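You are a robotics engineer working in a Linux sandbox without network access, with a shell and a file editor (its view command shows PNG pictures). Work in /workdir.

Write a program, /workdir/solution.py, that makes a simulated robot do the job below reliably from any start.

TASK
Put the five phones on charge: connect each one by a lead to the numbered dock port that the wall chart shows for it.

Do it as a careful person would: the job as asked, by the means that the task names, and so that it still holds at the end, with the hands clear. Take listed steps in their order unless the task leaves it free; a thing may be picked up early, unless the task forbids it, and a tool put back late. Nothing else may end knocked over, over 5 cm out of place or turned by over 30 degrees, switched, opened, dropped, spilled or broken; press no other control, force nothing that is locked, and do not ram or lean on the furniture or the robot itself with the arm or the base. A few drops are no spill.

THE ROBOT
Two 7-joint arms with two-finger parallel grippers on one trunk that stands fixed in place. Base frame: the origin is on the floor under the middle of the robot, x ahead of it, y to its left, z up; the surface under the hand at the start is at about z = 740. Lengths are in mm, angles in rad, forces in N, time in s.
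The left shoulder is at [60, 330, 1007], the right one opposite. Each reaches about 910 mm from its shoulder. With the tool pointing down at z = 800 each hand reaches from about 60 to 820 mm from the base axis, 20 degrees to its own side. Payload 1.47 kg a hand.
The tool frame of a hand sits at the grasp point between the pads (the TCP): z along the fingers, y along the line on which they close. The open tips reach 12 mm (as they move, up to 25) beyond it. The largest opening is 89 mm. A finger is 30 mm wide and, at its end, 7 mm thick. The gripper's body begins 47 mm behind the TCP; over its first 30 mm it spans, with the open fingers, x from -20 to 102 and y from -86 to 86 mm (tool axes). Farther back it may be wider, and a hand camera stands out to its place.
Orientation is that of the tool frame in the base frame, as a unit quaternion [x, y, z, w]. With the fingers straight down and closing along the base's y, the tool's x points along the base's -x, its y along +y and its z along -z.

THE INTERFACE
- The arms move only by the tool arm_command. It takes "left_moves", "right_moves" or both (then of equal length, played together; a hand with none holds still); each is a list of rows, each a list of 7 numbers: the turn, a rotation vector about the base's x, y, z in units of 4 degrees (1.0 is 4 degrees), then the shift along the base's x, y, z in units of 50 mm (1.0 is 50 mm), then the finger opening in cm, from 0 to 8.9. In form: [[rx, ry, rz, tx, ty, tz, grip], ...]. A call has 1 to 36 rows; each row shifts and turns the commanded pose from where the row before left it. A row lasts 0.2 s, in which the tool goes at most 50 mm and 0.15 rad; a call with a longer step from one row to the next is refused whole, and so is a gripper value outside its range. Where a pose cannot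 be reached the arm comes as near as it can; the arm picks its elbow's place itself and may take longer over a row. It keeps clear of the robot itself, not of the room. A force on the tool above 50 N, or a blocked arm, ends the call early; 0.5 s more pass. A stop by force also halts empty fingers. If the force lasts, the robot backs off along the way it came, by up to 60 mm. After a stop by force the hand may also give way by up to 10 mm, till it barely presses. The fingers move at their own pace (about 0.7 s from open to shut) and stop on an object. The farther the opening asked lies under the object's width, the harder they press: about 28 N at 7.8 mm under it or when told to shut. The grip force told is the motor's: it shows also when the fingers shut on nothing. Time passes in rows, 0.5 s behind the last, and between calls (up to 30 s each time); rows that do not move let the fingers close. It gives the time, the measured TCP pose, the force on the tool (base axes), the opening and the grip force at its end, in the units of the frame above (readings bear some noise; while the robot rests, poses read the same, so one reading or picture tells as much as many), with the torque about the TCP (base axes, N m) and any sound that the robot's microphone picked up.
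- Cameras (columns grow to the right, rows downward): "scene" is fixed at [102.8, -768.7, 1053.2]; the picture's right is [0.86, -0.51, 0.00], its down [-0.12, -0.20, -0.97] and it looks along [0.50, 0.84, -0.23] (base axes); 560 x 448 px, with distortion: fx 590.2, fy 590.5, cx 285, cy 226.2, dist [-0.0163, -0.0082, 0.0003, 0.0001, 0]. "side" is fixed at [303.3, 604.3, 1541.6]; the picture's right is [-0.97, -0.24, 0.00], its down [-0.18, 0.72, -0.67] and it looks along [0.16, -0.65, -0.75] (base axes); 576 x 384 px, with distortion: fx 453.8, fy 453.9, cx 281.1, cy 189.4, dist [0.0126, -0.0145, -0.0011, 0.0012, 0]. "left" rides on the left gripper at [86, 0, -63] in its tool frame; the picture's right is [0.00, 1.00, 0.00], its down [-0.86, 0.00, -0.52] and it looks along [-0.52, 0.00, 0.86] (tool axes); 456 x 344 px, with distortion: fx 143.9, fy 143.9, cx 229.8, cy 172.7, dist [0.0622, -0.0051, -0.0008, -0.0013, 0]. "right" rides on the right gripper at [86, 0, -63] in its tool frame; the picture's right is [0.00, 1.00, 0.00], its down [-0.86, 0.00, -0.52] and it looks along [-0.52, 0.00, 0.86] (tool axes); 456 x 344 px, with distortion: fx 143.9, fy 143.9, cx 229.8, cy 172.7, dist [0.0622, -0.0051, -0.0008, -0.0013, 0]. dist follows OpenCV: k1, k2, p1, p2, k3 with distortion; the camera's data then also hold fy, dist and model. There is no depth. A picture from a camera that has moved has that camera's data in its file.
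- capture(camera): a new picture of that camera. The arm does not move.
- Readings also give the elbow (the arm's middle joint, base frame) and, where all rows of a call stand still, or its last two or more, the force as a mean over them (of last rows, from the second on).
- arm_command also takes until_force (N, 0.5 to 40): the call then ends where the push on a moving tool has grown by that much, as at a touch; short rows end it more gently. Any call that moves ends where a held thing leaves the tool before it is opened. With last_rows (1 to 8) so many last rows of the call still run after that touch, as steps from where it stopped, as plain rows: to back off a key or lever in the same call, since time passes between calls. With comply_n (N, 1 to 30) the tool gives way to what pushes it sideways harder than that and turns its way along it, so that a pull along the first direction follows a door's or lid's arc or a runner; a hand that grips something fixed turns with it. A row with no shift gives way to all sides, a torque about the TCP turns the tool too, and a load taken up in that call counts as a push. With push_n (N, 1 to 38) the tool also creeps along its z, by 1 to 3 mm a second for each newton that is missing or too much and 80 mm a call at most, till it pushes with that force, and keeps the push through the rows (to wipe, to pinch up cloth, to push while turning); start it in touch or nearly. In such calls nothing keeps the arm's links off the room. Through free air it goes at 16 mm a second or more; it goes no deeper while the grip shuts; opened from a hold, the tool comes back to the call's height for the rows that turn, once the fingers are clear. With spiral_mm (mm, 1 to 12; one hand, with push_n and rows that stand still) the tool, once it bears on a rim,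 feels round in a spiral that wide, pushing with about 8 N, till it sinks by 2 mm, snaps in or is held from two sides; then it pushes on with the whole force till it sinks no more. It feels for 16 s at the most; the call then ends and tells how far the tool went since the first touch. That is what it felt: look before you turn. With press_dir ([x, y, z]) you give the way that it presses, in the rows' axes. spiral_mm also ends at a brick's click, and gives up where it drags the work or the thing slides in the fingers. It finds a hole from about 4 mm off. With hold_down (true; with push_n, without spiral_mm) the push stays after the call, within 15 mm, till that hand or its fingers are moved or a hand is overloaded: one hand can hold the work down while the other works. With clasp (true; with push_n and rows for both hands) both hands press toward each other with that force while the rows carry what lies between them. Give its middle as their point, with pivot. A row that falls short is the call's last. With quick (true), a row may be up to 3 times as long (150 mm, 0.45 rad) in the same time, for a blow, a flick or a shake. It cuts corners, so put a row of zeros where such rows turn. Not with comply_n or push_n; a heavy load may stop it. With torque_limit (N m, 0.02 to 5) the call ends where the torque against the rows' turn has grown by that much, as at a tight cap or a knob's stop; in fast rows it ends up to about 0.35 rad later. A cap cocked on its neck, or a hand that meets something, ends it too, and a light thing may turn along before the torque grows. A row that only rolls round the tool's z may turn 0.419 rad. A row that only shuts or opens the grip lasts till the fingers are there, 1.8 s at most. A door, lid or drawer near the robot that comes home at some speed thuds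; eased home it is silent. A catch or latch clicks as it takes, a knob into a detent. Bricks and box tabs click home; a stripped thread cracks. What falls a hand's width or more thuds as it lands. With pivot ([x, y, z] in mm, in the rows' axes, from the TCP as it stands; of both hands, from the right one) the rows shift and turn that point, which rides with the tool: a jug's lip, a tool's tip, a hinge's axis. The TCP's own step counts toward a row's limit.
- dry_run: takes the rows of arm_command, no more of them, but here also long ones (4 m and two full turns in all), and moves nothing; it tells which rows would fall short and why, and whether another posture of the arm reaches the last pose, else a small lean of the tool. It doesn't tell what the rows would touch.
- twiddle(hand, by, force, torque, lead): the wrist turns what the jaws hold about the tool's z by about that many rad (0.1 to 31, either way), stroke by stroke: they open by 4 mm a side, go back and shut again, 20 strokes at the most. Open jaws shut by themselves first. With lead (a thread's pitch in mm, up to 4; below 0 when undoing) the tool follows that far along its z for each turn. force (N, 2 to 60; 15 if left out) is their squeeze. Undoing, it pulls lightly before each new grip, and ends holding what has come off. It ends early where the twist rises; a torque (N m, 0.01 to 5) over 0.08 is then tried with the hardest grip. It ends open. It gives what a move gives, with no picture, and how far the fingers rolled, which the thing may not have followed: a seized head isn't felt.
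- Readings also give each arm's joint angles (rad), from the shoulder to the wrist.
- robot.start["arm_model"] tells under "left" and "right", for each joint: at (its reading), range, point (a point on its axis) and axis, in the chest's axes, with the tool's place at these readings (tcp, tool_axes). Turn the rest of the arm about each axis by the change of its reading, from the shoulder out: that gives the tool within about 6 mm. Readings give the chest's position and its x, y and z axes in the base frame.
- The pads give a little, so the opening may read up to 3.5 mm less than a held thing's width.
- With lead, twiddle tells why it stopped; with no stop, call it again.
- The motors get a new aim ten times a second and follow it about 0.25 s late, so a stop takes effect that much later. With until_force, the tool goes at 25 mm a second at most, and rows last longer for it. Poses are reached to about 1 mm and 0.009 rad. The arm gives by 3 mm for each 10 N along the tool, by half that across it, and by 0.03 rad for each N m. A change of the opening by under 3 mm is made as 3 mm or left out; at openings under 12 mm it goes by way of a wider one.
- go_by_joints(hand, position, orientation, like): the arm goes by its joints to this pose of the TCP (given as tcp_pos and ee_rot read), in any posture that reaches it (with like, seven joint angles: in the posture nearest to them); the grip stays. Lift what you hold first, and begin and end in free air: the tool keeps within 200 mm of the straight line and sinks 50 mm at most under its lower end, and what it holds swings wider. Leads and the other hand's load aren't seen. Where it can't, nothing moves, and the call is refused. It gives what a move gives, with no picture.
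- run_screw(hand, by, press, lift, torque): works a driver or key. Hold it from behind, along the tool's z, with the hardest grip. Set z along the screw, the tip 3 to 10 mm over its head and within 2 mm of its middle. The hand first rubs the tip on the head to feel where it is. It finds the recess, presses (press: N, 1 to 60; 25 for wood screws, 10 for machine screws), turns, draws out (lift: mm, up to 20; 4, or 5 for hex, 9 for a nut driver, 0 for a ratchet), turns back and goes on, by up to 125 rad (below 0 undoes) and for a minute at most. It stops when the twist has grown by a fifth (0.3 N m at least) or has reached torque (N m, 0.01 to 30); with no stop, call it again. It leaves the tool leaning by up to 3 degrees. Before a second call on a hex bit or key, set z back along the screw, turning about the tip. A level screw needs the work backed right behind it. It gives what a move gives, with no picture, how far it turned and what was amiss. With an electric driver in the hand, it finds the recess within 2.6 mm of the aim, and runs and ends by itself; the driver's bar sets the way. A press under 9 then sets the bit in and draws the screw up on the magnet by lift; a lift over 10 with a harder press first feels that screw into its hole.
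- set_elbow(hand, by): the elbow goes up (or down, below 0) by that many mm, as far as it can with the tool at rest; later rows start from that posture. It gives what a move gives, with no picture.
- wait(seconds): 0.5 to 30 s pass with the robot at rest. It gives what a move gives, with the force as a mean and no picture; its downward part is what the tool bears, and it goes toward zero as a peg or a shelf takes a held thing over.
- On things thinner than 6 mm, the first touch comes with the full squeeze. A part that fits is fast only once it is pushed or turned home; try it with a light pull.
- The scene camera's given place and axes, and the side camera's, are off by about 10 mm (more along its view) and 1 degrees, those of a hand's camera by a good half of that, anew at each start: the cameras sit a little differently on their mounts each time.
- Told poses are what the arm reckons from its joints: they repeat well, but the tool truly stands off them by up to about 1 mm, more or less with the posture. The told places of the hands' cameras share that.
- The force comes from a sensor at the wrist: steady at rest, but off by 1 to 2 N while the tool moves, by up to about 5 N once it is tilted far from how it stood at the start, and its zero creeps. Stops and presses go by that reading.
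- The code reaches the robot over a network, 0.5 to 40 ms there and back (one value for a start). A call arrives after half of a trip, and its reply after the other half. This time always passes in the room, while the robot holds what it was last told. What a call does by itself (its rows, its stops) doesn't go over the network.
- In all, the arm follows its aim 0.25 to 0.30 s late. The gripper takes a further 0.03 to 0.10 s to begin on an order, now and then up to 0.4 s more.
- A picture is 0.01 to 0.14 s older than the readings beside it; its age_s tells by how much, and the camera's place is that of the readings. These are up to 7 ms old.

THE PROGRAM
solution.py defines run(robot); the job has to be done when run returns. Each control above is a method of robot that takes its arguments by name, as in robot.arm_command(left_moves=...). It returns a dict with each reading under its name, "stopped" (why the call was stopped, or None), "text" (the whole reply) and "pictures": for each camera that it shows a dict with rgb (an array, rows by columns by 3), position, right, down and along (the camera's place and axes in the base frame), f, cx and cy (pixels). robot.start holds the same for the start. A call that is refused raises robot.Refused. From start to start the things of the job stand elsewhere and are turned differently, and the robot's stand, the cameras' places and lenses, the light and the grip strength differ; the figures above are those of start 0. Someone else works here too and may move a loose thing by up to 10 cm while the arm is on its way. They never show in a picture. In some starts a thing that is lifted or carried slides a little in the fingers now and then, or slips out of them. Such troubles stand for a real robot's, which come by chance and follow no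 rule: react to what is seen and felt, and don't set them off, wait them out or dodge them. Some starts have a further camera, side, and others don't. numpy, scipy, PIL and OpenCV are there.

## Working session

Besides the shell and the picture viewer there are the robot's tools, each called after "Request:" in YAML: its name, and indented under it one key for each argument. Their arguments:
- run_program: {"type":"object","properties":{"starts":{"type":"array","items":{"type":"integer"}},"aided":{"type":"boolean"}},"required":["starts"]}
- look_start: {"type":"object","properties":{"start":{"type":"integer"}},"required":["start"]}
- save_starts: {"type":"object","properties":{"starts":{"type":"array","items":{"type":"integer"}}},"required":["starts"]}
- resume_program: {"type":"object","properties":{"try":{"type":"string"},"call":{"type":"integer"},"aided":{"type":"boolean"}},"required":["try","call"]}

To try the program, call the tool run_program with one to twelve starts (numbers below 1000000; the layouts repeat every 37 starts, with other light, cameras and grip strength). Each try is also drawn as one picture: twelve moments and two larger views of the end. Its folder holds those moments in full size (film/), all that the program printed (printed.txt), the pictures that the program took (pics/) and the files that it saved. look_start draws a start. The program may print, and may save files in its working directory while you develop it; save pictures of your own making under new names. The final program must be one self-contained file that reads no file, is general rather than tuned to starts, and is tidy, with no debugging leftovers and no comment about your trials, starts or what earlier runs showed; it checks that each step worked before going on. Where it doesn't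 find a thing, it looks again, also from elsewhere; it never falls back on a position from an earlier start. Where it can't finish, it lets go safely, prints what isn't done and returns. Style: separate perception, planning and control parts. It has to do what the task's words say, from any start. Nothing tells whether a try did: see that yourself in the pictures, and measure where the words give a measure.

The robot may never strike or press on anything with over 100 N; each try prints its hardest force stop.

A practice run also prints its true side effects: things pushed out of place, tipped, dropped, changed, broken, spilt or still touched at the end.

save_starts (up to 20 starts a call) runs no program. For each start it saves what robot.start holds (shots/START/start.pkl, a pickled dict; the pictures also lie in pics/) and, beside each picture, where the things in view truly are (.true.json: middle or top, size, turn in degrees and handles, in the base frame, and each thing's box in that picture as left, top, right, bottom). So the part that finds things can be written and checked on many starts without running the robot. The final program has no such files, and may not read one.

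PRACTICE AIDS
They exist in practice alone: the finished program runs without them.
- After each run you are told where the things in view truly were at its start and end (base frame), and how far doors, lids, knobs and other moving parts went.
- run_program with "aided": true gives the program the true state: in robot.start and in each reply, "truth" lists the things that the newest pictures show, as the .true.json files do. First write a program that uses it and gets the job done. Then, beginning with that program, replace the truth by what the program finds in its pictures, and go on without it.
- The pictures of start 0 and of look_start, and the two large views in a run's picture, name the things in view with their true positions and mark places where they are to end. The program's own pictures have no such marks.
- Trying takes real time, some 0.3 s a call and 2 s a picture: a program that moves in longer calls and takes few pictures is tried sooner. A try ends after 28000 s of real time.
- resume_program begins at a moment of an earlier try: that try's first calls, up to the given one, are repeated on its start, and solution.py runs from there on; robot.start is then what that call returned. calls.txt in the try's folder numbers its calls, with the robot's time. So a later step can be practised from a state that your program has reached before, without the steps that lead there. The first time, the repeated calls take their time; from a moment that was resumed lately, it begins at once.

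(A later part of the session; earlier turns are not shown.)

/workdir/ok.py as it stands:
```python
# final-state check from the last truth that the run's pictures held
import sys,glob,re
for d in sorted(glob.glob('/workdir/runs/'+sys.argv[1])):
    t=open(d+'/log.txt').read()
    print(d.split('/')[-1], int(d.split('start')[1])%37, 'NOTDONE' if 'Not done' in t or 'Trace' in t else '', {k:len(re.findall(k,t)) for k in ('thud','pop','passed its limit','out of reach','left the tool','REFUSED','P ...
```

```bash
cd /workdir && python ok.py '029*' && python sm.py '029*' | head -80; wc -l src/*.py
```

```text
029_start236 14  {}
029_start237 15  {}
029_start238 16  {}
029_start239 17  {}
029_start240 18  {}
029_start241 19  {}
029_start242 20  {}
029_start244 22  {}
029_start245 23  {}
029_start247 25  {}
029_start249 27  {'out of reach': 1}
029_start251 29  {'REFUSED': 1}
== 029_start236
S16
TANGLE
 grw#24 grr#25 whw#26
whS [-72 276] #27 I [-104 199] -6 0.94 RELAY to [-72 276] rest 0.2 w 12.4 run [-30 0]
 puw#28
puS [-72 52] #29 I [-110 -9] -15 0.82 RELAY to [-72 52] rest -0.1 w 12.4 run [-12 -0]
 blw[-125 208]#30 bls#31 blw[-125 208]#32 S33
TANGLE
 grR#41 piS#42 piW#43
grW #44 I [-59 -96] 14 0.81 GRIP rest -0.2 w 16.1 c 11 SEATED (0, 0) [7.8 0.9 0.2]
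 puS#45 blS#46 puW#47
blW #48 I [-86 252] 27 0.85 RELAY to [-135 216] rest -0.1 w 16.1 run [-12 -0]
 blW#49 whW#50 whS#51
REAL 951 cpu 50
== 029_start237
S16
TANGLE
 whw#24 whs#25 blw[-125 208]#26 bls#27 puw#28 pus#29 piw#30 pis#31 grw#32 grr#33 S34
TANGLE
 grR#42 piS#43 piW#44 grW#45 puS#46 blS#47 puW#48 blW#49 whW#50 whS#51
REAL 924 cpu 49
== 029_start238
S16
TANGLE wh/bl:234,220 bl/wh:164,286
 puw#24 pus#25 piw#26 pis#27 grw#28 grr#29 blw[-125 208]#30 bls#31
whW [-72 328] #32 I [-91 301] -6 0.93 RELAY to [-72 328] FLIP rest 0.1 w 16.0
 puw#33 whs#34 S35
TANGLE wh/bl:250,146 bl/wh:94,304
TANGLE comb blW/whS whS/blW
blW [-55 187.6] #43 I [-115 214] -18 0.9 [740.0, 750.0] RELAY to [-55 195.6] rest -0.3 w 16.0
 whs[-115 233.6]#44
blW [-55 269.2] #45 I [-72 198] -8 0.87 RELAY to [-55 273.2] rest 0.0 w 16.0 SWAPPED
 whs[-55 195.6]#46 blw[-115 229.6]#47
whS [-55 269.2] #48 I [-57 196] -2 0.92 RELAY to [-65 273.2] rest 0.1 w 12.5 SWAPPED
 blw[-125 208]#49 S50 whw#54 S55
TANGLE
 grR#63 piS#64 piW#65 grW#66 puS#67 blS#68
puW #69 I [-65 109] 4 0.82
 blw[-125 208]#70 puW#71
blW #72 I [-98 239] 37 0.84 GRIP rest 0.1 w 16.0 run [-18 -0] SEATED (0, 0) [7.6 0.5 0.7]
 whW#73 whS#74
REAL 1247 cpu 75
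== 029_start239
S16
TANGLE
 grw#24 grr#25 whw#26 whs#27 pis[-62 -52]#28 piw#29 pus#30 bls#31 blw[-125 208]#32 puw#33 S34
TANGLE
 grR#42 piS#43 piW#44 grW#45 puS#46 blS#47 puW#48 blW#49 whW#50 whS#51
REAL 896 cpu 47
== 029_start240
S16
TANGLE
 blw[-135 204]#24 bls#25 puw#26 pus#27 piw#28 pis#29 grw#30 grr#31 whw#32
whS [-72 276] #33 I [-90 222] -21 0.89 RELAY to [-72 276] rest 0.0 w 12.3 run [12] S34
TANGLE
 grR#42 piS#43
piW #44 I [-65 5.2] 6 0.75 GRIP rest 0.0 w 16.0 SEATED (0, 1.4) [6.8 0.2 1.4]
 grW#45 puS#46 blS#47 puW#48 blW#49 whW#50 whS#51
REAL 962 cpu 48
== 029_start241
S16
TANGLE
 puw#24 pus#25 grw#26 grr#27 piw#28 pis#29 blw[-115 200]#30 bls#31 grw#32 puw#33 whw#34 whs#35 S36
TANGLE
 grR#44 piS#45 piW#46 grW#47 puS#48 blS#49
puW #50 I [-64 108] 4 0.85
 blw[-125 208]#51 puW#52
blW #53 #54 I [-88 253.3] 34 0.93 GRIP rest 0.1 w 16.0 c 1 run [-6 0] SEATED (0, 0) [7.1 0.1 0.3]
 whW#55 whS#56
REAL 1005 cpu 55
== 029_start242
S16
TANGLE pu/bl:134,180 pu/bl:50,326
 blw[-88 193]#24 whw#25 bls#26 puw#27 pus#28 piw#29 pis#30 grw#31 grr#32 whs#33 blw[-125 208]#34 S35
TANGLE pu/bl:178,172 pu/bl:74,346
 grR#43 piS#44 piW#45 grW#46 puS#47 blS#48 puW#49
blW #50 #51 I [-84 256] 25 0.93 RELAY to [-135 216] rest 0.2 w 15.8 run [-24 -0]
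 blW#52 whW#53 whS#54
REAL 1023 cpu 54
   17 src/00_head.py
   63 src/10_things.py
  113 src/20_geometry.py
   81 src/30_view.py
  122 src/35_dock.py
  115 src/40_chart.py
  355 src/45_plugs.py
  398 src/50_plan.py
  247 src/60_control.py
  390 src/70_job.py
 1901 total
```

```bash
cd /workdir && cat mk.py && cat src/00_head.py src/10_things.py src/20_geometry.py src/30_view.py
```

```text
import glob,sys
def source(): return ''.join(open(f).read() for f in sorted(glob.glob('/workdir/src/*.py')))
open('/workdir/main.py','w').write(source())
if len(sys.argv)>1:
    open('/workdir/solution.py','w').write(source()+''.join(open(f'/workdir/dev/{a}.py').read() for a in sys.argv[1:] if a!='final'))
"""Put five phones on charge: lead each one to the dock port that the wall chart gives it.

Parts: known things, geometry, perception, planning, control, and the job itself.
Lengths are in mm, forces in N and angles in degrees unless a name says otherwise.

The dock frame has its origin on the table, under the middle of the dock's face:
x points into the dock, y along it to the left and z up.
"""
from dataclasses import dataclass, field, replace
from itertools import combinations, product

import cv2
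import numpy as np
from scipy import ndimage
from scipy.optimize import least_squares, linear_sum_assignment, minimize
from scipy.spatial.transform import Rotation


# ======================================================================================
# Known things: sizes and colours, but no places
# ======================================================================================

TABLE_HEIGHT = 740.0
BAYS = 5
PITCH = 104.0
PORT_Y = PITCH * (2 - np.arange(BAYS))          # ports and their labels, from left to right
PHONE_Y = PORT_Y + PITCH / 2                    # phone cradles, from left to right
LABEL_WIDTH, LABEL_HEIGHT, LABEL_Z = 66.6, 30.4, 19.0
PORT_Z, PHONE_FACE_X, PHONE_SOCKET_Z = 19.6, 2.0, 48.9
TABLE_DEPTH = 270.0                             # before the dock, at the least
CADDY_Y = 372.0                                 # the cleaning things stand to the left of this
WALL_DISTANCE = 250.0                           # roughly; it only sets the scale of the chart

FINGER_LENGTH = 25.0                            # beyond the TCP, when nearly shut
FINGER_WIDTH = 30.0
FINGER_THICKNESS = 7.0
KNUCKLE_THICKNESS = 11.5
FINGER_PROFILE = ((0, 16.9, 17, 40, 45, 55, 62, 67),      # height above the finger's end, and
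                  (7, 7, 11.5, 11.5, 16, 23, 30, 45))     # how far out it reaches from its pad


@dataclass(frozen=True)
class PlugKind:
    """A plug's sizes. Places along it count from its middle towards its tip."""
    name: str
    width: float
    height: float
    rear: float         # rear and front of the moulded body
    front: float
    tip: float
    tip_width: float
    tip_height: float
    grip: float         # where the TCP holds it
    travel: float       # how deep the tip goes into its socket


WIDE = PlugKind("wide", 16.0, 9.0, -13.0, 13.0, 22.0, 12.0, 4.5, -5.0, 8.0)
SLIM = PlugKind("slim", 12.0, 8.0, -11.0, 12.5, 19.0, 8.3, 2.6, -4.5, 6.5)
ROUND = PlugKind("round", 9.0, 9.0, -14.0, 9.0, 23.0, 3.5, 3.5, -8.0, 13.5)
RELIEF_LENGTH, RELIEF_WIDTH = 8.0, 5.5
LEAD_LENGTH, CORD_LENGTH, CORD_WIDTH = 450.0, 395.0, 3.2


@dataclass(frozen=True)
class Lead:
    """A lead: a wide plug at one end and `phone_plug` at the other."""
    name: str
    phone_plug: PlugKind
    colour: tuple       # red, green and blue of a lit face, as multiples of the table's
    shades: tuple       # how much darker and lighter it can look


LEADS = (Lead("white", SLIM, (1.16, 1.23, 1.45), (0.72, 1.35)),
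         Lead("black", SLIM, (0.31, 0.33, 0.40), (0.30, 1.60)),
         Lead("purple", SLIM, (0.61, 0.48, 1.08), (0.50, 1.45)),
         Lead("pink", SLIM, (1.20, 0.78, 1.14), (0.55, 1.30)),
         Lead("grey", ROUND, (0.65, 0.71, 0.86), (0.68, 1.20)))
METAL_COLOUR, METAL_SHADES = (0.72, 0.75, 0.87), (0.55, 2.2)
TABLE_SHADES = (0.55, 1.2)


# ======================================================================================
# Geometry
# ======================================================================================

UP = np.array([0.0, 0.0, 1.0])


def turn(axis, degrees):
    return Rotation.from_euler(axis, degrees, degrees=True).as_matrix()


def heading(yaw):
    return np.array([np.cos(np.radians(yaw)), np.sin(np.radians(yaw)), 0.0])


def wrap(degrees):
    return (degrees + 180.0) % 360.0 - 180.0


def hand_axes(yaw=0.0, tilt=0.0, roll=0.0):
    """Tool axes: fingers down and the camera behind them, then tilted ahead, rolled and yawed."""
    return turn("z", yaw) @ turn("x", roll) @ turn("y", -tilt) @ np.diag([-1.0, 1.0, -1.0])


@dataclass
class Pose:
    """A frame, given by its origin and its axes (columns) in an outer frame."""
    origin: np.ndarray
    axes: np.ndarray

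    def __post_init__(self):
        self.origin = np.array(self.origin, float)

    def outer(self, points):
        return np.asarray(points, float) @ self.axes.T + self.origin

    def inner(self, points):
        return (np.asarray(points, float) - self.origin) @ self.axes

    def __matmul__(self, other):
        return Pose(self.outer(other.origin), self.axes @ other.axes)

    def inverse(self):
        return Pose(self.inner(np.zeros(3)), self.axes.T)

    def shifted(self, by):
        return Pose(self.origin + by, self.axes)

    def at_height(self, z):
        return Pose([*self.origin[:2], z], self.axes)


def level_pose(x, y, z, yaw):
    return Pose([x, y, z], turn("z", yaw))


class Kinematics:
    """One arm's model: finds a posture, elbow out and clear of the joint limits, for a pose."""

    EASY_POSTURE = np.array([-0.5, 0.7, 1.0, 2.2, -0.8, 0.9, -2.0])
    STIFFNESS = np.array([0.0, 0.5, 1.0, 0.0, 0.0, 0.0, 0.0])
    LIMIT_MARGIN = 0.55

    def __init__(self, start, side):
        model = start["arm_model"][side]
        self.chest = Pose(start["chest position"], np.array(start["chest axes"]).T)
        self.at = np.array(model["at"])
        self.axis = np.array(model["axis"]) / np.linalg.norm(model["axis"], axis=1)[:, None]
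        self.point = np.array(model["point"])
        self.low, self.high = np.array(model["range"]).T
        self.low[[1, 5]] = 0.0  # shoulder and wrist stay on one side of their singular postures
        axes = Rotation.from_matrix(np.array(model["tool_axes"]).T).as_matrix()
        self.tool = Pose(model["tcp"], axes)

    def _forward(self, joints):
        """The tool's pose and its Jacobian, in the chest's axes."""
        turns = Rotation.from_rotvec(self.axis * (joints - self.at)[:, None]).as_matrix()
        frame, axes, points = Pose(np.zeros(3), np.eye(3)), [], []
        for rotation, axis, point in zip(turns, self.axis, self.point):
            axes.append(frame.axes @ axis)
            points.append(frame.outer(point))
            frame = frame @ Pose(point - rotation @ point, rotation)
        tool = frame @ self.tool
        return tool, np.vstack([np.cross(axes, tool.origin - points).T, np.transpose(axes)])

    def posture(self, pose):
        """Joint angles for a pose in the base frame and the least room to a limit (rad), or None."""
        goal = self.chest.inverse() @ pose
        weight = np.repeat([0.1, 30.0], 3)

        def crowding(joints):
            return (np.maximum(joints - self.high + self.LIMIT_MARGIN, 0)
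                    + np.minimum(joints - self.low - self.LIMIT_MARGIN, 0))

        def residual(joints):
            tool = self._forward(joints)[0]
            miss = np.r_[tool.origin - goal.origin,
                         Rotation.from_matrix(tool.axes @ goal.axes.T).as_rotvec()]
            return np.r_[weight * miss, 0.1 * self.STIFFNESS * (joints - self.EASY_POSTURE),
                         0.4 * crowding(joints)]

        def jacobian(joints):
            return np.vstack([weight[:, None] * self._forward(joints)[1], np.diag(0.1 * self.STIFFNESS),
                              np.diag(0.4 * (crowding(joints) != 0))])

        for wrist in (-2.0, 1.0):
            seed = np.r_[self.EASY_POSTURE[:6], wrist]
            fit = least_squares(residual, seed, jacobian, bounds=(self.low, self.high), max_nfev=60,
                                ftol=1e-5)
            if np.abs(fit.fun[:6]).max() < 0.1:
                return fit.x, float(np.minimum(fit.x - self.low, self.high - fit.x).min())
        return None

# ======================================================================================
# Perception: cameras
# ======================================================================================

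CAMERA_IN_HAND = np.array([86.3, 0.0, -62.9])


def plane_grid(origin, across, down, size, step):
    """Points of a plane, rows by columns by 3, starting at its origin."""
    columns, rows = (np.arange(round(length / step)) * step for length in size)
    return (np.asarray(origin, float) + columns[None, :, None] * np.asarray(across, float)
            + rows[:, None, None] * np.asarray(down, float))


class View:
    """A picture of a hand's camera, with the means to look up points of the room in it."""

    def __init__(self, picture, hand_in_base, opening, frame, mount):
        self.rgb = picture["rgb"].astype(np.float32)
        self.grey = self.rgb.mean(axis=2)
        self.focal = np.array([picture["f"], picture.get("fy", picture["f"])])
        self.centre = np.array([picture["cx"], picture["cy"]])
        self.distortion = np.array(picture.get("dist", np.zeros(5)), float)
        self.hand_in_base, self.opening = hand_in_base, opening
        told = np.array([picture["right"], picture["down"], picture["along"]]).T
        self.told_axes = hand_in_base.axes.T @ Rotation.from_matrix(told).as_matrix()
        self.place(frame, mount)

    def place(self, frame, mount):
        """Work in this frame, with this error of the mount (shift and turn in the hand's axes)."""
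        tweak = Rotation.from_rotvec(np.radians(mount[3:])).as_matrix()
        self.hand = frame.inverse() @ self.hand_in_base
        self.camera = self.hand @ Pose(CAMERA_IN_HAND + mount[:3], tweak @ self.told_axes)
        return self

    def project(self, points):
        ray = self.camera.inner(points)
        depth = np.maximum(ray[..., 2], 1e-3)
        x, y = ray[..., 0] / depth, ray[..., 1] / depth
        k1, k2, p1, p2, k3 = self.distortion
        r2 = np.minimum(x * x + y * y, 6.0)
        gain = 1 + r2 * (k1 + r2 * (k2 + r2 * k3))
        bent = np.stack([x * gain + 2 * p1 * x * y + p2 * (r2 + 2 * x * x),
                         y * gain + 2 * p2 * x * y + p1 * (r2 + 2 * y * y)], axis=-1)
        return bent * self.focal + self.centre

    def sample(self, points, image=None):
        """The picture (or an image of its size) at a grid of points."""
        pixels = self.project(points).clip(-10, 5000).astype(np.float32)
        return cv2.remap(self.rgb if image is None else image, pixels[..., 0], pixels[..., 1],
                         cv2.INTER_LINEAR, borderMode=cv2.BORDER_REPLICATE)

    def shows(self, points):
        """Which points lie in the picture and aren't hidden by the gripper."""
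        pixels = self.project(points)
        inside = ((pixels > 2) & (pixels < np.array(self.grey.shape[::-1]) - 3)).all(axis=-1)
        eye = self.hand.inner(self.camera.origin)
        ray = self.hand.inner(points) - eye
        reach = (FINGER_WIDTH / 2 - eye[0]) / np.minimum(ray[..., 0], -1e-6)
        y, z = eye[1] + reach * ray[..., 1], eye[2] + reach * ray[..., 2]
        outline = np.interp(FINGER_LENGTH - z + 2, *FINGER_PROFILE, right=400) + 4
        return inside & ~((z < FINGER_LENGTH + 2) & (np.abs(y) < self.opening / 2 + outline))


def find_edges(view, points, normals, along, reach):
    """Where the picture turns from dark to light near each point, on the way along its normal."""
    pixels = view.project(points)
    tangent = view.project(points + 0.5 * along) - pixels
    across = tangent[:, ::-1] * [-1, 1] / np.linalg.norm(tangent, axis=1)[:, None]
    across *= np.sign(((view.project(points + 0.5 * normals) - pixels) * across).sum(axis=1))[:, None]
    steps = np.arange(-reach - 2, reach + 2.01, 0.25)
    line = pixels[:, None] + steps[None, :, None] * across[:, None]
    profile = ndimage.map_coordinates(view.grey, [line[..., 1], line[..., 0]], order=3, mode="nearest")
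    slope = 4 * ndimage.gaussian_filter1d(profile, 2.0, axis=1, order=1)
    best = slope[:, 8:-8].argmax(axis=1) + 8
    before, peak, after = (slope[np.arange(len(best)), best + k] for k in (-1, 0, 1))
    offset = steps[best] + 0.125 * (before - after) / np.minimum(before - 2 * peak + after, -1e-6)
    good = (peak > 0.08 * np.median(view.grey)) & (best > 8) & (best < len(steps) - 9)
    return pixels + offset[:, None] * across, across, good
```

```bash
cd /workdir && cat src/35_dock.py src/40_chart.py
```

```text
# ======================================================================================
# Perception: the dock, which also serves to calibrate the cameras
# ======================================================================================

def search_dock(view, around, span, yaws, step):
    """The frame near `around` in which the row of dark labels fits best, and their least contrast."""
    length = (BAYS + 0.5) * PITCH
    log_grey = np.log(view.grey + 8)
    best = (-np.inf, None, 0.0)
    for yaw in yaws:
        frame = around @ level_pose(0, 0, 0, yaw)
        grid = plane_grid([-span[0], -span[1] - length / 2, 0], [0, 1, 0], [1, 0, 0],
                          (2 * span[1] + length, 2 * span[0]), step)
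        levels = [frame.outer(grid + z * UP) for z in LABEL_Z + np.array([-7, 0, 7])]
        shade = np.array([view.sample(level, log_grey) for level in levels])
        seen = view.shows(levels[1])
        dark = ndimage.uniform_filter1d(shade, round(58 / step), axis=2).max(axis=0)
        light = ndimage.uniform_filter1d(shade, round(28 / step), axis=2).mean(axis=0)
        count = round(2 * span[1] / step)

        def at(image, y):
            first = round((length / 2 + y) / step)
            return image[:, first:first + count]

        contrasts = []
        for y in PORT_Y:
            beside = np.minimum(at(light, y - PITCH / 2), at(light, y + PITCH / 2))
            contrasts.append(np.where(at(seen, y), beside - at(dark, y), 0.0))
        least = np.min(contrasts, axis=0)
        score = np.mean(contrasts, axis=0) + 0.5 * least
        row, column = np.unravel_index(score.argmax(), score.shape)
        if score[row, column] > best[0]:
            origin = frame.outer([row * step - span[0], column * step - span[1], 0])
            best = (score[row, column], Pose(origin, frame.axes), float(least[row, column]))
    return best[1:]


def label_outline():
    """Points on the rims of the labels, their outward normals and the rims' directions."""
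    rim = [([0, a * LABEL_WIDTH, side * LABEL_HEIGHT / 2], [0, 0, side], [0, 1, 0])
           for a in np.linspace(-0.42, 0.42, 10) for side in (1, -1)]
    rim += [([0, side * LABEL_WIDTH / 2, a * LABEL_HEIGHT], [0, side, 0], [0, 0, 1])
            for a in np.linspace(-0.33, 0.33, 6) for side in (1, -1)]
    points, normals, along = (np.array(part, float) for part in zip(*rim))
    centres = np.array([[0, y, LABEL_Z] for y in PORT_Y])
    return ((centres[:, None] + points).reshape(-1, 3), np.tile(normals, (BAYS, 1)),
            np.tile(along, (BAYS, 1)))


def finger_outline(opening):
    """Points on the outer rims of the fingers in the hand's frame, with normals and directions."""
    rim, x = [], FINGER_WIDTH / 2
    for side in (1, -1):
        inner = side * opening / 2
        rim += [([x, inner + side * FINGER_THICKNESS, z], [0, side, 0], [0, 0, 1])
                for z in np.linspace(11, 23, 7)]
        rim += [([x, inner + side * KNUCKLE_THICKNESS, z], [0, side, 0], [0, 0, 1])
                for z in np.linspace(-8, 4, 7)]
        rim += [([x, inner + side * y, FINGER_LENGTH], [0, 0, 1], [0, 1, 0])
                for y in np.linspace(2, 5, 7)]
    return tuple(np.array(part, float) for part in zip(*rim))


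def search_mount(view):
    """The rough shift of the camera on its mount, from a view of the fingers against the table."""
    points, normals, _ = finger_outline(view.opening)
    steps = np.arange(-16, 16.1, 1.0)
    shifts = np.stack(np.meshgrid(steps, steps, steps), axis=-1).reshape(-1, 3)
    score = -0.002 * (shifts ** 2).sum(axis=1) / 25
    for part in np.array_split(np.arange(len(shifts)), 4):
        outside, inside = (view.sample(view.hand.outer(points + gap * normals - shifts[part, None]),
                                       np.log(view.grey + 20)) for gap in (1.2, -1.2))
        score[part] += (outside - inside).mean(axis=1)
    return np.r_[shifts[score.argmax()], 0, 0, 0]


def calibrate(label_views, finger_view, dock):
    """Fit the dock's frame and the camera's mount to the rims of the labels and of the fingers.

    Returns the frame, the mount and the typical misfit in pixels.
    """
    labels, fingers = label_outline(), finger_outline(finger_view.opening)

    def unpack(state):
        return dock @ level_pose(*state[:4]), state[4:]

    def observe_labels(view, reach):
        pixels, across, good = find_edges(view, *labels, reach)
        good &= view.shows(labels[0])
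        return labels[0][good], pixels[good], across[good]

    def observe_fingers(reach):
        hand = finger_view.hand
        pixels, across, good = find_edges(finger_view, hand.outer(fingers[0]), fingers[1] @ hand.axes.T,
                                          fingers[2] @ hand.axes.T, reach)
        return fingers[0][good], pixels[good], across[good]

    def misfit(state, seen_labels, seen_fingers):
        frame, mount = unpack(state)
        parts = [((view.place(frame, mount).project(points) - pixels) * across).sum(axis=1)
                 for view, (points, pixels, across) in zip(label_views, seen_labels)]
        points, pixels, across = seen_fingers
        finger_view.place(frame, mount)
        finger_part = ((finger_view.project(finger_view.hand.outer(points)) - pixels) * across).sum(axis=1)
        return np.concatenate(parts + [finger_part] * 12 + [mount / np.repeat([20.0, 3.0], 3)])

    state = np.r_[np.zeros(4), search_mount(finger_view.place(dock, np.zeros(6)))]
    seen = []
    for view in label_views:
        apparent = search_dock(view.place(*unpack(state)), level_pose(0, 0, 0, 0), (24, 24),
                               np.arange(-3, 3.1, 1), 1.0)[0]
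        seen.append(observe_labels(view.place(dock @ apparent, state[4:]), 3.0))
    finger_view.place(*unpack(state))
    for scale, reach in ((1.5, 3.0), (1.0, 3.0), (0.5, 2.0), (0.4, 1.5), (0.4, 1.5)):
        state = least_squares(misfit, state, args=(seen, observe_fingers(reach)), loss="soft_l1",
                              f_scale=scale).x
        seen = [observe_labels(view.place(*unpack(state)), reach) for view in label_views]
        finger_view.place(*unpack(state))
    rim = observe_fingers(1.5)
    enough = len(rim[0]) > len(fingers[0]) / 2 and min(len(points) for points, _, _ in seen) > 20
    return *unpack(state), float(np.median(np.abs(misfit(state, seen, rim)))) if enough else np.inf

# ======================================================================================
# Perception: which phone goes to which port
# ======================================================================================

def composite(views, grid, images=None):
    """A plane put together from the views that show each part of it most sharply, and where seen."""
    total, weights = 0.0, 1e-12
    for view, image in zip(views, images or [None] * len(views)):
        pixels = view.project(grid)
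        down, across = np.gradient(pixels, axis=(0, 1))
        density = np.abs(down[..., 0] * across[..., 1] - down[..., 1] * across[..., 0])
        distance = np.linalg.norm(grid - view.camera.origin, axis=-1)
        weight = view.shows(grid) * (np.minimum(density, 4.0) * 200 / distance) ** 3
        total = total + weight[..., None] * view.sample(grid, image)
        weights = weights + weight
    return total / weights[..., None], weights > 1e-11


def hue_of(rgb):
    return float(cv2.cvtColor(np.float32([[rgb]]), cv2.COLOR_RGB2HSV)[0, 0, 0])


def saturation(rgb):
    return (rgb.max(axis=-1) - rgb.min(axis=-1)) / (rgb.max(axis=-1) + 0.15)


def glyph(ink):
    """The tallest mark in an ink image (0 to 1), centred and scaled to a standard height."""
    marks, count = ndimage.label(ink > 0.45)
    if count == 0:
        return None
    boxes = ndimage.find_objects(marks)
    tallest = int(np.argmax([rows.stop - rows.start for rows, _ in boxes]))
    rows, columns = boxes[tallest]
    mark = np.float32(ink * ndimage.binary_dilation(marks == tallest + 1, iterations=3))
    scale = 32 / (rows.stop - rows.start)
    middle = np.array([columns.start + columns.stop - 1, rows.start + rows.stop - 1]) / 2
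    warp = np.c_[scale * np.eye(2), np.array([14, 20]) - scale * middle]
    shape = cv2.GaussianBlur(cv2.warpAffine(mark, warp, (29, 41)), None, 1.0)
    shape -= shape.mean()
    return shape / np.linalg.norm(shape)


@dataclass
class Bay:
    """What is seen of one port's label and of the phone beside it."""
    digit: np.ndarray
    hue: float
    socket_width: float


def socket_blob(views, y):
    """The dark opening in a phone's front: its y and its width, or None."""
    step = 0.25
    grid = plane_grid([PHONE_FACE_X, y - 12, PHONE_SOCKET_Z + 4], [0, 1, 0], [0, 0, -1], (24, 8), step)
    front, seen = composite(views, grid)
    profile = front.max(axis=-1)[8:-8].mean(axis=0)
    case = np.median(np.r_[profile[:16], profile[-16:]])
    if not seen.all() or profile.min() > 0.8 * case:
        return None
    depth = np.clip((case - profile) / (case - profile.min()) - 0.3, 0, 0.4) / 0.4
    return y - 12 + step * float(depth @ np.arange(len(depth)) / depth.sum()), step * float(depth.sum())


def read_bays(views):
    """The five bays from left to right, or None if a part of them can't be made out."""
    bays = []
    for port_y, phone_y in zip(PORT_Y, PHONE_Y):
        face, seen = composite(views, plane_grid([0, port_y + 52, LABEL_Z + 14], [0, -1, 0], [0, 0, -1],
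                                                 (40, 28), 0.4))
        white = np.median(face[:, :35].reshape(-1, 3), axis=0)
        label = face[:, 52:].mean(axis=-1)
        dark, light = np.percentile(label, [15, 95])
        front, _ = composite(views, plane_grid([PHONE_FACE_X, phone_y + 16, PHONE_SOCKET_Z + 3],
                                               [0, -1, 0], [0, 0, -1], (32, 6), 1.0))
        colour = np.median(front.reshape(-1, 3), axis=0) / white
        digit, socket = glyph(np.clip((label - dark) / (light - dark + 1), 0, 1)), socket_blob(views, phone_y)
        if not seen.all() or digit is None or socket is None or saturation(colour) < 0.25:
            return None
        bays.append(Bay(digit, hue_of(colour), socket[1]))
    return bays


def read_chart(view):
    """The chart's columns as (hue of the phone's picture, digit under it), or None."""
    grid = plane_grid([WALL_DISTANCE, 420, 480], [0, -1, 0], [0, 0, -1], (840, 440), 1.0)
    wall, seen = view.sample(grid), view.shows(grid)
    paper = cv2.blur(cv2.morphologyEx(cv2.blur(wall, (7, 7)), cv2.MORPH_CLOSE, np.ones((51, 51))), (21, 21))
    wall = wall / (paper + 1)
    blocks, _ = ndimage.label(ndimage.binary_opening((wall.min(axis=-1) < 0.65) & seen, np.ones((25, 15))))
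    columns_read = []
    for rows, columns in ndimage.find_objects(blocks):
        icon = wall[rows, columns].reshape(-1, 3)
        tint = saturation(icon)
        middle = (columns.start + columns.stop) // 2
        below = wall[rows.stop + 5:rows.stop + 150, max(middle - 26, 0):middle + 26].mean(axis=-1)
        if np.percentile(tint, 85) < 0.13 or len(icon) > 8000 or len(below) < 120:
            continue
        dark = np.percentile(below, 2)
        digit = glyph(np.clip((0.92 - below) / (0.93 - dark), 0, 1)) if dark < 0.6 else None
        if digit is not None:
            columns_read.append((hue_of(np.average(icon, axis=0, weights=tint ** 2)), digit))
    return columns_read if len(columns_read) == BAYS else None


def match_chart(bays, columns):
    """For each phone (by its bay) the bay of its port, or None if the match is doubtful."""
    hue_gap = np.abs(wrap(np.array([[bay.hue - hue for hue, _ in columns] for bay in bays])))
    likeness = np.array([[float((digit * bay.digit).sum()) for bay in bays] for _, digit in columns])
    phones, column_of = linear_sum_assignment(hue_gap ** 2)
    each, port_of = linear_sum_assignment(-likeness)
    if hue_gap[phones, column_of].max() > 25 or likeness[each, port_of].min() < 0.6:
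        return None
    return [int(port_of[column]) for column in column_of]
```

```bash
cd /workdir && cat src/45_plugs.py
```

```text
# ======================================================================================
# Perception: plugs and cords on the table
# ======================================================================================

@dataclass
class Plug:
    """A loose plug. `fit` tells how well the picture bears it out, up to 1; `cord` holds points behind it."""
    lead: Lead
    kind: PlugKind
    centre: np.ndarray
    yaw: float
    on_edge: bool = False
    fit: float = 0.0
    support: float = 0.0
    cord: np.ndarray = None

    @property
    def width(self):
        return self.kind.height if self.on_edge else self.kind.width

    @property
    def height(self):
        return self.kind.width if self.on_edge else self.kind.height

    @property
    def pose(self):
        return level_pose(*self.centre[:2], 0, self.yaw)

    @property
    def line(self):
        """Points along the plug and on along its cord."""
        return np.r_[self.pose.outer([[self.kind.front, 0, 0]]), self.cord]

    def y_at(self, x):
        """Where the plug, or its cord on its way back from the dock, passes this x."""
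        xs, ys, _ = self.line.T
        return np.interp(-x, np.maximum.accumulate(-xs), ys)


def colour_gap(rgb, colour, shades):
    """How far each pixel is from the nearest shade of a colour."""
    colour = np.float32(colour)
    shade = np.clip(rgb @ colour / (colour @ colour), *shades)
    return np.linalg.norm(rgb - shade[..., None] * colour, axis=-1)


def blend_likeness(colour, full):
    """From -1 to 1: how much each pixel looks like a colour blended into the table's, which is 1."""
    full = np.array(full) - 1
    share = (colour - 1) @ full / (full @ full)
    off = np.linalg.norm(colour - 1 - share[..., None] * full, axis=-1) / np.linalg.norm(full)
    return np.clip(5 * (share - 1.2 * off) - 0.6, -1, 1)


def disc(radius):
    return cv2.getStructuringElement(cv2.MORPH_ELLIPSE, (2 * round(radius) + 1,) * 2)


def without_specks(mask, least):
    parts, _ = ndimage.label(mask, np.ones((3, 3)))
    return mask & (np.bincount(parts.ravel())[parts] >= least)


def box_corners(low, high):
    return np.stack(np.meshgrid(*zip(low, high)), axis=-1).reshape(-1, 3)


class TableMap:
    """Images of a part of the table: rows run along x, columns along y."""

    def __init__(self, low, high, step, level):
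        self.low, self.high, self.step, self.level = np.array(low, float), np.array(high, float), step, level
        self.grid = plane_grid([*low, level], [0, 1, 0], [1, 0, 0], (self.high - self.low)[::-1], step)

    def cell(self, points):
        return np.float32((points[..., 1::-1] - self.low[::-1]) / self.step)

    def sample(self, image, points, outside=0.0):
        cells = self.cell(points)
        return cv2.remap(np.asarray(image, np.float32), cells[..., 0], cells[..., 1], cv2.INTER_LINEAR,
                         borderValue=outside)


class TablePatch(TableMap):
    """One view laid flat on the table.

    `colour` is relative to the bare table's. `evidence` holds, for each lead and for metal, a map
    that is near 1 on it, near -1 on bare table, and near 0 where something else is in the way.
    `traces` holds the same for the cords, which are so thin that their colour runs into the table's.
    """

    def __init__(self, view, low, high, step, hidden=(), level=4.5):
        super().__init__(low, high, step, level)
        self.eye = view.camera.origin
        rgb = view.sample(self.grid)
        seen = view.shows(self.grid) & (self.grid[..., 0] < -2) & (self.grid[..., 1] < CADDY_Y)
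        for corners in hidden:
            cover = np.zeros(seen.shape, np.uint8)
            cv2.fillConvexPoly(cover, cv2.convexHull(np.int32(self.cell(self.cast(corners)))), 1)
            seen &= cover == 0
        self.colour = rgb / self._table_colour(rgb, seen)

        table = colour_gap(self.colour, (1, 1, 1), TABLE_SHADES)
        gaps = {lead: colour_gap(self.colour, lead.colour, lead.shades) for lead in LEADS}
        nearest = np.min(list(gaps.values()), axis=0)
        strange = (table > 0.08) | (nearest < table)
        bulky = cv2.morphologyEx(np.uint8(strange & seen), cv2.MORPH_OPEN, disc(16 / step))
        bluish = seen & (self.colour[..., 0] < 0.65 * self.colour[..., 1]) & (self.colour[..., 2] > 0.5)
        bottle = cv2.erode(np.uint8(bluish), disc(2 / step))
        self.bottle = self.grid[bottle > 0][::10]
        self.known = seen & (cv2.dilate(bulky | cv2.dilate(bottle, disc(12 / step)), disc(4 / step)) == 0)
        self.taken = without_specks(self.known & (nearest < table), 40 / step ** 2)
        gaps["metal"] = colour_gap(self.colour, METAL_COLOUR, METAL_SHADES)
        self.evidence, self.traces = {}, {}
        for name, gap in gaps.items():
            own = np.clip(1.5 * (table - gap) / (table + gap + 0.01), -1, 1)
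            other = (nearest < 0.5 * table) & (gap > nearest + 0.05)
            self.evidence[name] = np.float32(np.where(self.known, np.where(other, -0.4, own), -0.1))
            if name in LEADS:
                blurred = np.where(seen & (bulky == 0) & ~bluish & ~other, blend_likeness(self.colour, name.colour), -1)
                self.traces[name] = cv2.GaussianBlur(np.float32(np.maximum(self.evidence[name], blurred)), (0, 0), 0.7 / step)

    def _table_colour(self, rgb, seen):
        """The colour that the bare table has in each place."""
        near = (seen & (np.linalg.norm(self.grid[..., :2] - self.eye[:2], axis=-1) < 150)
                & (np.abs(self.grid[..., 1] - PHONE_Y.mean()) < (BAYS + 1) * PITCH / 2) & (self.grid[..., 0] > -250))
        typical = np.median(rgb[near if near.any() else np.ones_like(seen)], axis=0)
        bare = np.float32(seen & (colour_gap(rgb / typical, (1, 1, 1), (0.7, 1.25)) < 0.045))
        bare = cv2.erode(bare, disc(1.5 / self.step))
        size = (round(30 / self.step),) * 2
        weight = cv2.blur(cv2.blur(bare, size), size)[..., None]
        return (cv2.blur(cv2.blur(rgb * bare[..., None], size), size) + 0.01 * typical) / (weight + 0.01)

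    def cast(self, points):
        """Where the camera sees points of the room against this patch."""
        ray = np.asarray(points, float) - self.eye
        return self.eye + ray * ((self.level - self.eye[2]) / ray[..., 2:])

    def slant(self, pose):
        """How obliquely the camera sees a place, along and across its heading."""
        return pose.inner(self.eye)[:2] / (self.eye[2] - self.level)

    def clutter(self, plug):
        """What else lies on the table, or above it, besides this plug and the traced part of its cord."""
        own = np.zeros(self.taken.shape, np.uint8)
        cv2.polylines(own, [np.int32(self.cell(plug.cord).round())], False, 1, round(7.5 / self.step))
        for _, start, end, half in plug_boxes(plug.kind, plug.on_edge, self.slant(plug.pose)):
            corners = plug.pose.outer(box_corners([start - 2.5, -half - 2.5, 0], [end + 2.5, half + 2.5, 0]))
            cv2.fillConvexPoly(own, cv2.convexHull(np.int32(self.cell(corners).round())), 1)
        found = self.taken & (own == 0)
        for lead in set(LEADS) - {plug.lead}:
            alien = np.uint8((self.evidence[lead] > 0.6) & (self.evidence[plug.lead] < 0))
            parts, count = ndimage.label(cv2.morphologyEx(alien, cv2.MORPH_OPEN, disc(0.8 / self.step)))
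            found |= (parts > 0) & (np.bincount(parts[own == 0], minlength=count + 1)[parts] > 40 / self.step ** 2)
        return found


class Mosaic(TableMap):
    """Patches joined into one map, with each place taken from the patch that sees it most steeply."""

    def __init__(self, patches):
        super().__init__(np.min([patch.low for patch in patches], axis=0),
                         np.max([patch.high for patch in patches], axis=0), patches[0].step, 0.0)
        best = np.argmin([np.linalg.norm(self.grid - patch.eye, axis=-1) - 1000 * patch.sample(patch.known, self.grid)
                          for patch in patches], axis=0)
        self.colour = np.choose(best[..., None], [patch.sample(patch.colour, self.grid) for patch in patches])
        self.traces = {lead: np.choose(best, [patch.sample(patch.traces[lead], self.grid) for patch in patches])
                       for lead in LEADS}


def plug_boxes(kind, on_edge, slant):
    """The plug's outline as boxes (is metal, from, to, half width), seen at a slant (along, across)."""
    width, height = (kind.height, kind.width) if on_edge else (kind.width, kind.height)
    tip_width, tip_height = (kind.tip_height, kind.tip_width) if on_edge else (kind.tip_width, kind.tip_height)
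    along, across = np.abs(slant) / 2
    rear, front = kind.rear - along * height, kind.front + along * height
    relief = min(kind.rear - RELIEF_LENGTH, rear - 1)
    return [(False, rear, front, width / 2 + across * height),
            (False, relief, rear, RELIEF_WIDTH / 2),
            (False, relief - 9, relief, CORD_WIDTH / 2),
            (True, front, max(kind.tip + along * tip_height, front + 1), tip_width / 2 + across * tip_height)]


def fit_plug(patch, lead, shapes, centre, yaws, reach, step):
    """For each shape (kind, on edge), the place within reach of `centre` that the patch best bears out."""
    count, margin = round(reach / step), round(36 / step)
    side = (2 * (count + margin) + 1) * step
    best = {}
    for yaw in yaws:
        frame = level_pose(*centre[:2], 0, yaw)
        grid = frame.outer(plane_grid([(step - side) / 2] * 2 + [0], [0, 1, 0], [1, 0, 0], (side, side), step))
        sums = [cv2.integral(patch.sample(patch.evidence[name], grid, -0.1)) for name in (lead, "metal")]
        for kind, on_edge in shapes:
            support, area = 0.0, 0.0
            for metal, start, end, half in plug_boxes(kind, on_edge, patch.slant(frame)):
                first, last = (margin + round(place / step + 0.5) for place in (start, end))
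                right, left = margin - round(half / step - 0.5), margin + round(half / step - 0.5) + 1
                corners = [sums[metal][row:row + 2 * count + 1, column:column + 2 * count + 1]
                           for row in (first, last) for column in (right, left)]
                weight = step ** 2 * (0.6 if metal else 1.0)
                support = support + weight * (corners[0] - corners[1] - corners[2] + corners[3])
                area += weight * (last - first) * (left - right)
            row, column = np.unravel_index(support.argmax(), support.shape)
            found = float(support[row, column])
            if (kind, on_edge) not in best or found > best[kind, on_edge].support:
                place = frame.outer([(row - count) * step, (column - count) * step, 0])
                best[kind, on_edge] = Plug(lead, kind, place, float(wrap(yaw)), on_edge, found / area, found)
    return list(best.values())


def plug_spots(patch, lead):
    """Places where the lead's colour is thicker than a cord, the best first."""
    size = round(8 / patch.step) | 1
    thick = cv2.blur(cv2.blur(patch.evidence[lead], (size, size)), (size, size))
    spots = []
    while len(spots) < 5 and thick.max() > 0.1:
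        spots.append(patch.grid[np.unravel_index(thick.argmax(), thick.shape)])
        thick[np.linalg.norm(patch.grid - spots[-1], axis=-1) < 18] = -1
    return spots


def find_plugs(patch, lead, shapes):
    """The best fit of each shape, facing either way, at each place that may hold a plug of this lead.

    The first stretch of cord behind a plug counts towards its support.
    """
    found = []
    for spot in plug_spots(patch, lead):
        rough = max(fit_plug(patch, lead, shapes, spot, np.arange(0, 360, 10), 10, 1.0), key=lambda plug: plug.support)
        for yaw in (rough.yaw, rough.yaw + 180):
            found += fit_plug(patch, lead, shapes, rough.centre, yaw + np.arange(-10, 11, 2), 5, 0.5)
    return [replace(plug, support=plug.support + 10 * len(with_cord(patch, plug, 32).cord))
            for plug in found if plug.fit > 0.22]


def joined_plug_corners(kind, socket):
    """The corners of the room that a plug takes up in its socket."""
    back = kind.travel - kind.tip + kind.rear - RELIEF_LENGTH
    half = np.array([0, kind.width / 2 + 3, kind.height / 2 + 2])
    return box_corners(socket - half + [back, 0, 0], socket + half)


def locate_ends(patches, lead, expected, doubted=()):
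    """The likeliest places of a lead's loose plugs, by kind. A plug that doesn't show is left out.

    `expected` maps each kind to the plug as last known, or to None. Places in `doubted` count less.
    """
    options = {kind: [(0.0, None, None)] for kind in expected}
    for patch in patches if expected else ():
        for plug in find_plugs(patch, lead, [(kind, False) for kind in expected]):
            before = expected[plug.kind]
            moved = 0.0 if before is None else np.linalg.norm(plug.centre - before.centre)
            doubts = sum(np.linalg.norm(plug.centre - place) < 12 for place in doubted)
            value = plug.support * np.interp(moved, [10, 60], [1, 0.7]) * 0.5 ** doubts
            if doubts < 3 and -TABLE_DEPTH < plug.centre[0] < -16:
                options[plug.kind].append((value / (1 + (patch.slant(plug.pose) ** 2).sum()), plug, patch))

    def worth(choice):
        plugs = [plug for _, plug, _ in choice if plug is not None]
        apart = np.linalg.norm(plugs[0].centre - plugs[1].centre) if len(plugs) == 2 else 50.0
        return sum(value for value, _, _ in choice) * np.interp(apart, [9, 10, 250, CORD_LENGTH], [0, 1, 1, 0.7])

    return {plug.kind: with_cord(patch, plug)
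            for _, plug, patch in max(product(*options.values()), key=worth) if plug is not None}


def measure_joint(view, lead, kind, seated_place):
    """The plug as it sits at its socket, or None if it isn't there."""
    patch = TablePatch(view, seated_place[:2] - [110, 90], seated_place[:2] + [30, 90], 0.5, level=seated_place[2])
    plug, = fit_plug(patch, lead, [(kind, False)], seated_place - [6, 0, 0], np.arange(-12, 13, 2), 10, 0.25)
    out, aside = seated_place[:2] - plug.centre[:2]
    return plug if plug.fit > 0.2 and abs(aside) < 5 and out < kind.travel + 2 else None


def measure_plug(patch, rough):
    """A plug that is roughly known, measured in a close view; it may turn out to lie on its edge."""
    kind = rough.kind
    shapes = [(kind, False)] + [(kind, True)] * (kind.width != kind.height)
    fits = fit_plug(patch, rough.lead, shapes, rough.centre, rough.yaw + np.arange(-5, 5.1, 1), 4, 0.25)
    return with_cord(patch, max(fits, key=lambda fit: fit.support))


def with_cord(table, plug, length=150.0, step=4.0):
    """The plug with points along its cord, from the relief on as far as it is seen on a map of the table."""
    likeness = table.traces[plug.lead]
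    paths = plug.pose.outer([[[plug.kind.rear - RELIEF_LENGTH, 0, 0]]])
    yaws, scores = np.array([plug.yaw + 180.0]), np.zeros(1)
    bends = np.arange(-18.0, 18.1, 4.5)
    for _ in range(round(length / step)):
        yaws = (yaws[:, None] + bends).ravel()
        paths = np.repeat(paths, len(bends), axis=0)
        ends = paths[:, -1:] + step * np.c_[np.cos(np.radians(yaws)), np.sin(np.radians(yaws)), 0 * yaws][:, None]
        scores = (scores[:, None] - (bends / 22) ** 2).ravel() + table.sample(likeness, ends)[:, 0]
        order = np.argsort(-scores)
        _, distinct = np.unique(np.c_[ends[:, 0, :2], yaws / 6][order].round(), axis=0, return_index=True)
        best = order[np.sort(distinct)[:150]]
        paths, yaws, scores = np.concatenate([paths, ends], axis=1)[best], yaws[best], scores[best]
    seen = np.cumsum(table.sample(likeness, paths[:1])[0] - 0.05)
    return replace(plug, cord=paths[0, :int(seen.argmax()) + 1])


def evenly(line, step):
    """Points at even steps along a line through these points."""
    lengths = np.r_[0, np.cumsum(np.linalg.norm(np.diff(line, axis=0), axis=1))]
    return np.transpose([np.interp(np.arange(0, lengths[-1], step), lengths, column) for column in line.T])


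def whole_lead(mosaic, ends):
    """Points along a lead, half a millimetre apart, from one of its plugs to the other."""
    halves = [evenly(with_cord(mosaic, plug, 0.62 * CORD_LENGTH).line, 1.0) for plug in ends]
    gap = np.linalg.norm(halves[0][:, None] - halves[1], axis=-1)
    length = gap + np.add.outer(*(np.arange(len(half)) for half in halves))
    out, back = np.unravel_index((gap + 0.3 * np.abs(length - LEAD_LENGTH)).argmin(), gap.shape)
    return evenly(np.r_[halves[0][:out + 1], halves[1][back::-1]], 0.5)


@dataclass(eq=False)
class Crossing:
    """A place where one lead lies on another."""
    upper: Lead
    lower: Lead
    sure: float         # how plain it is which one is on top, up to 1
    depth: dict         # how far along the cord it is from each plug, by the plug's lead and kind


def cross_leads(mosaic, lines):
    """Where two traced leads cross. The upper one keeps its colour there."""
    def sides(line, points):
        along, offset = np.diff(line, axis=0)[:, None], points - line[:-1, None]
        return np.sign(along[..., 0] * offset[..., 1] - along[..., 1] * offset[..., 0])

    def least_kept(colour, other_colour, index):
        own, foreign = np.median(colour, axis=0), np.median(other_colour, axis=0)
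        return ((colour[max(index - 12, 0):index + 13] - foreign) @ (own - foreign)).min() / np.sum((own - foreign) ** 2)

    leads, (first, second) = list(lines), lines.values()
    colours = [mosaic.sample(mosaic.colour, line[None])[0] for line in (first, second)]
    crossings = []
    for i, j in np.argwhere(np.diff(sides(first, second), axis=1) * np.diff(sides(second, first), axis=1).T):
        over = least_kept(*colours, i) - least_kept(*colours[::-1], j)
        depth = {}
        for lead, index in zip(leads, (i, j)):
            depth[lead, WIDE], depth[lead, lead.phone_plug] = index / 2, (len(lines[lead]) - index) / 2
        crossings.append(Crossing(*(leads if over > 0 else leads[::-1]), min(abs(over) / 0.4, 1.0), depth))
    return crossings


def find_crossings(patches, plugs):
    """All crossings among the leads that have both their plugs on the table."""
    mosaic = Mosaic(patches)
    ends = {lead: sorted((plug for plug in plugs if plug.lead is lead), key=lambda plug: plug.kind is not WIDE)
            for lead in LEADS}
    lines = {lead: whole_lead(mosaic, pair) for lead, pair in ends.items() if len(pair) == 2}
    return [crossing for pair in combinations(lines.items(), 2) for crossing in cross_leads(mosaic, dict(pair))]
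```

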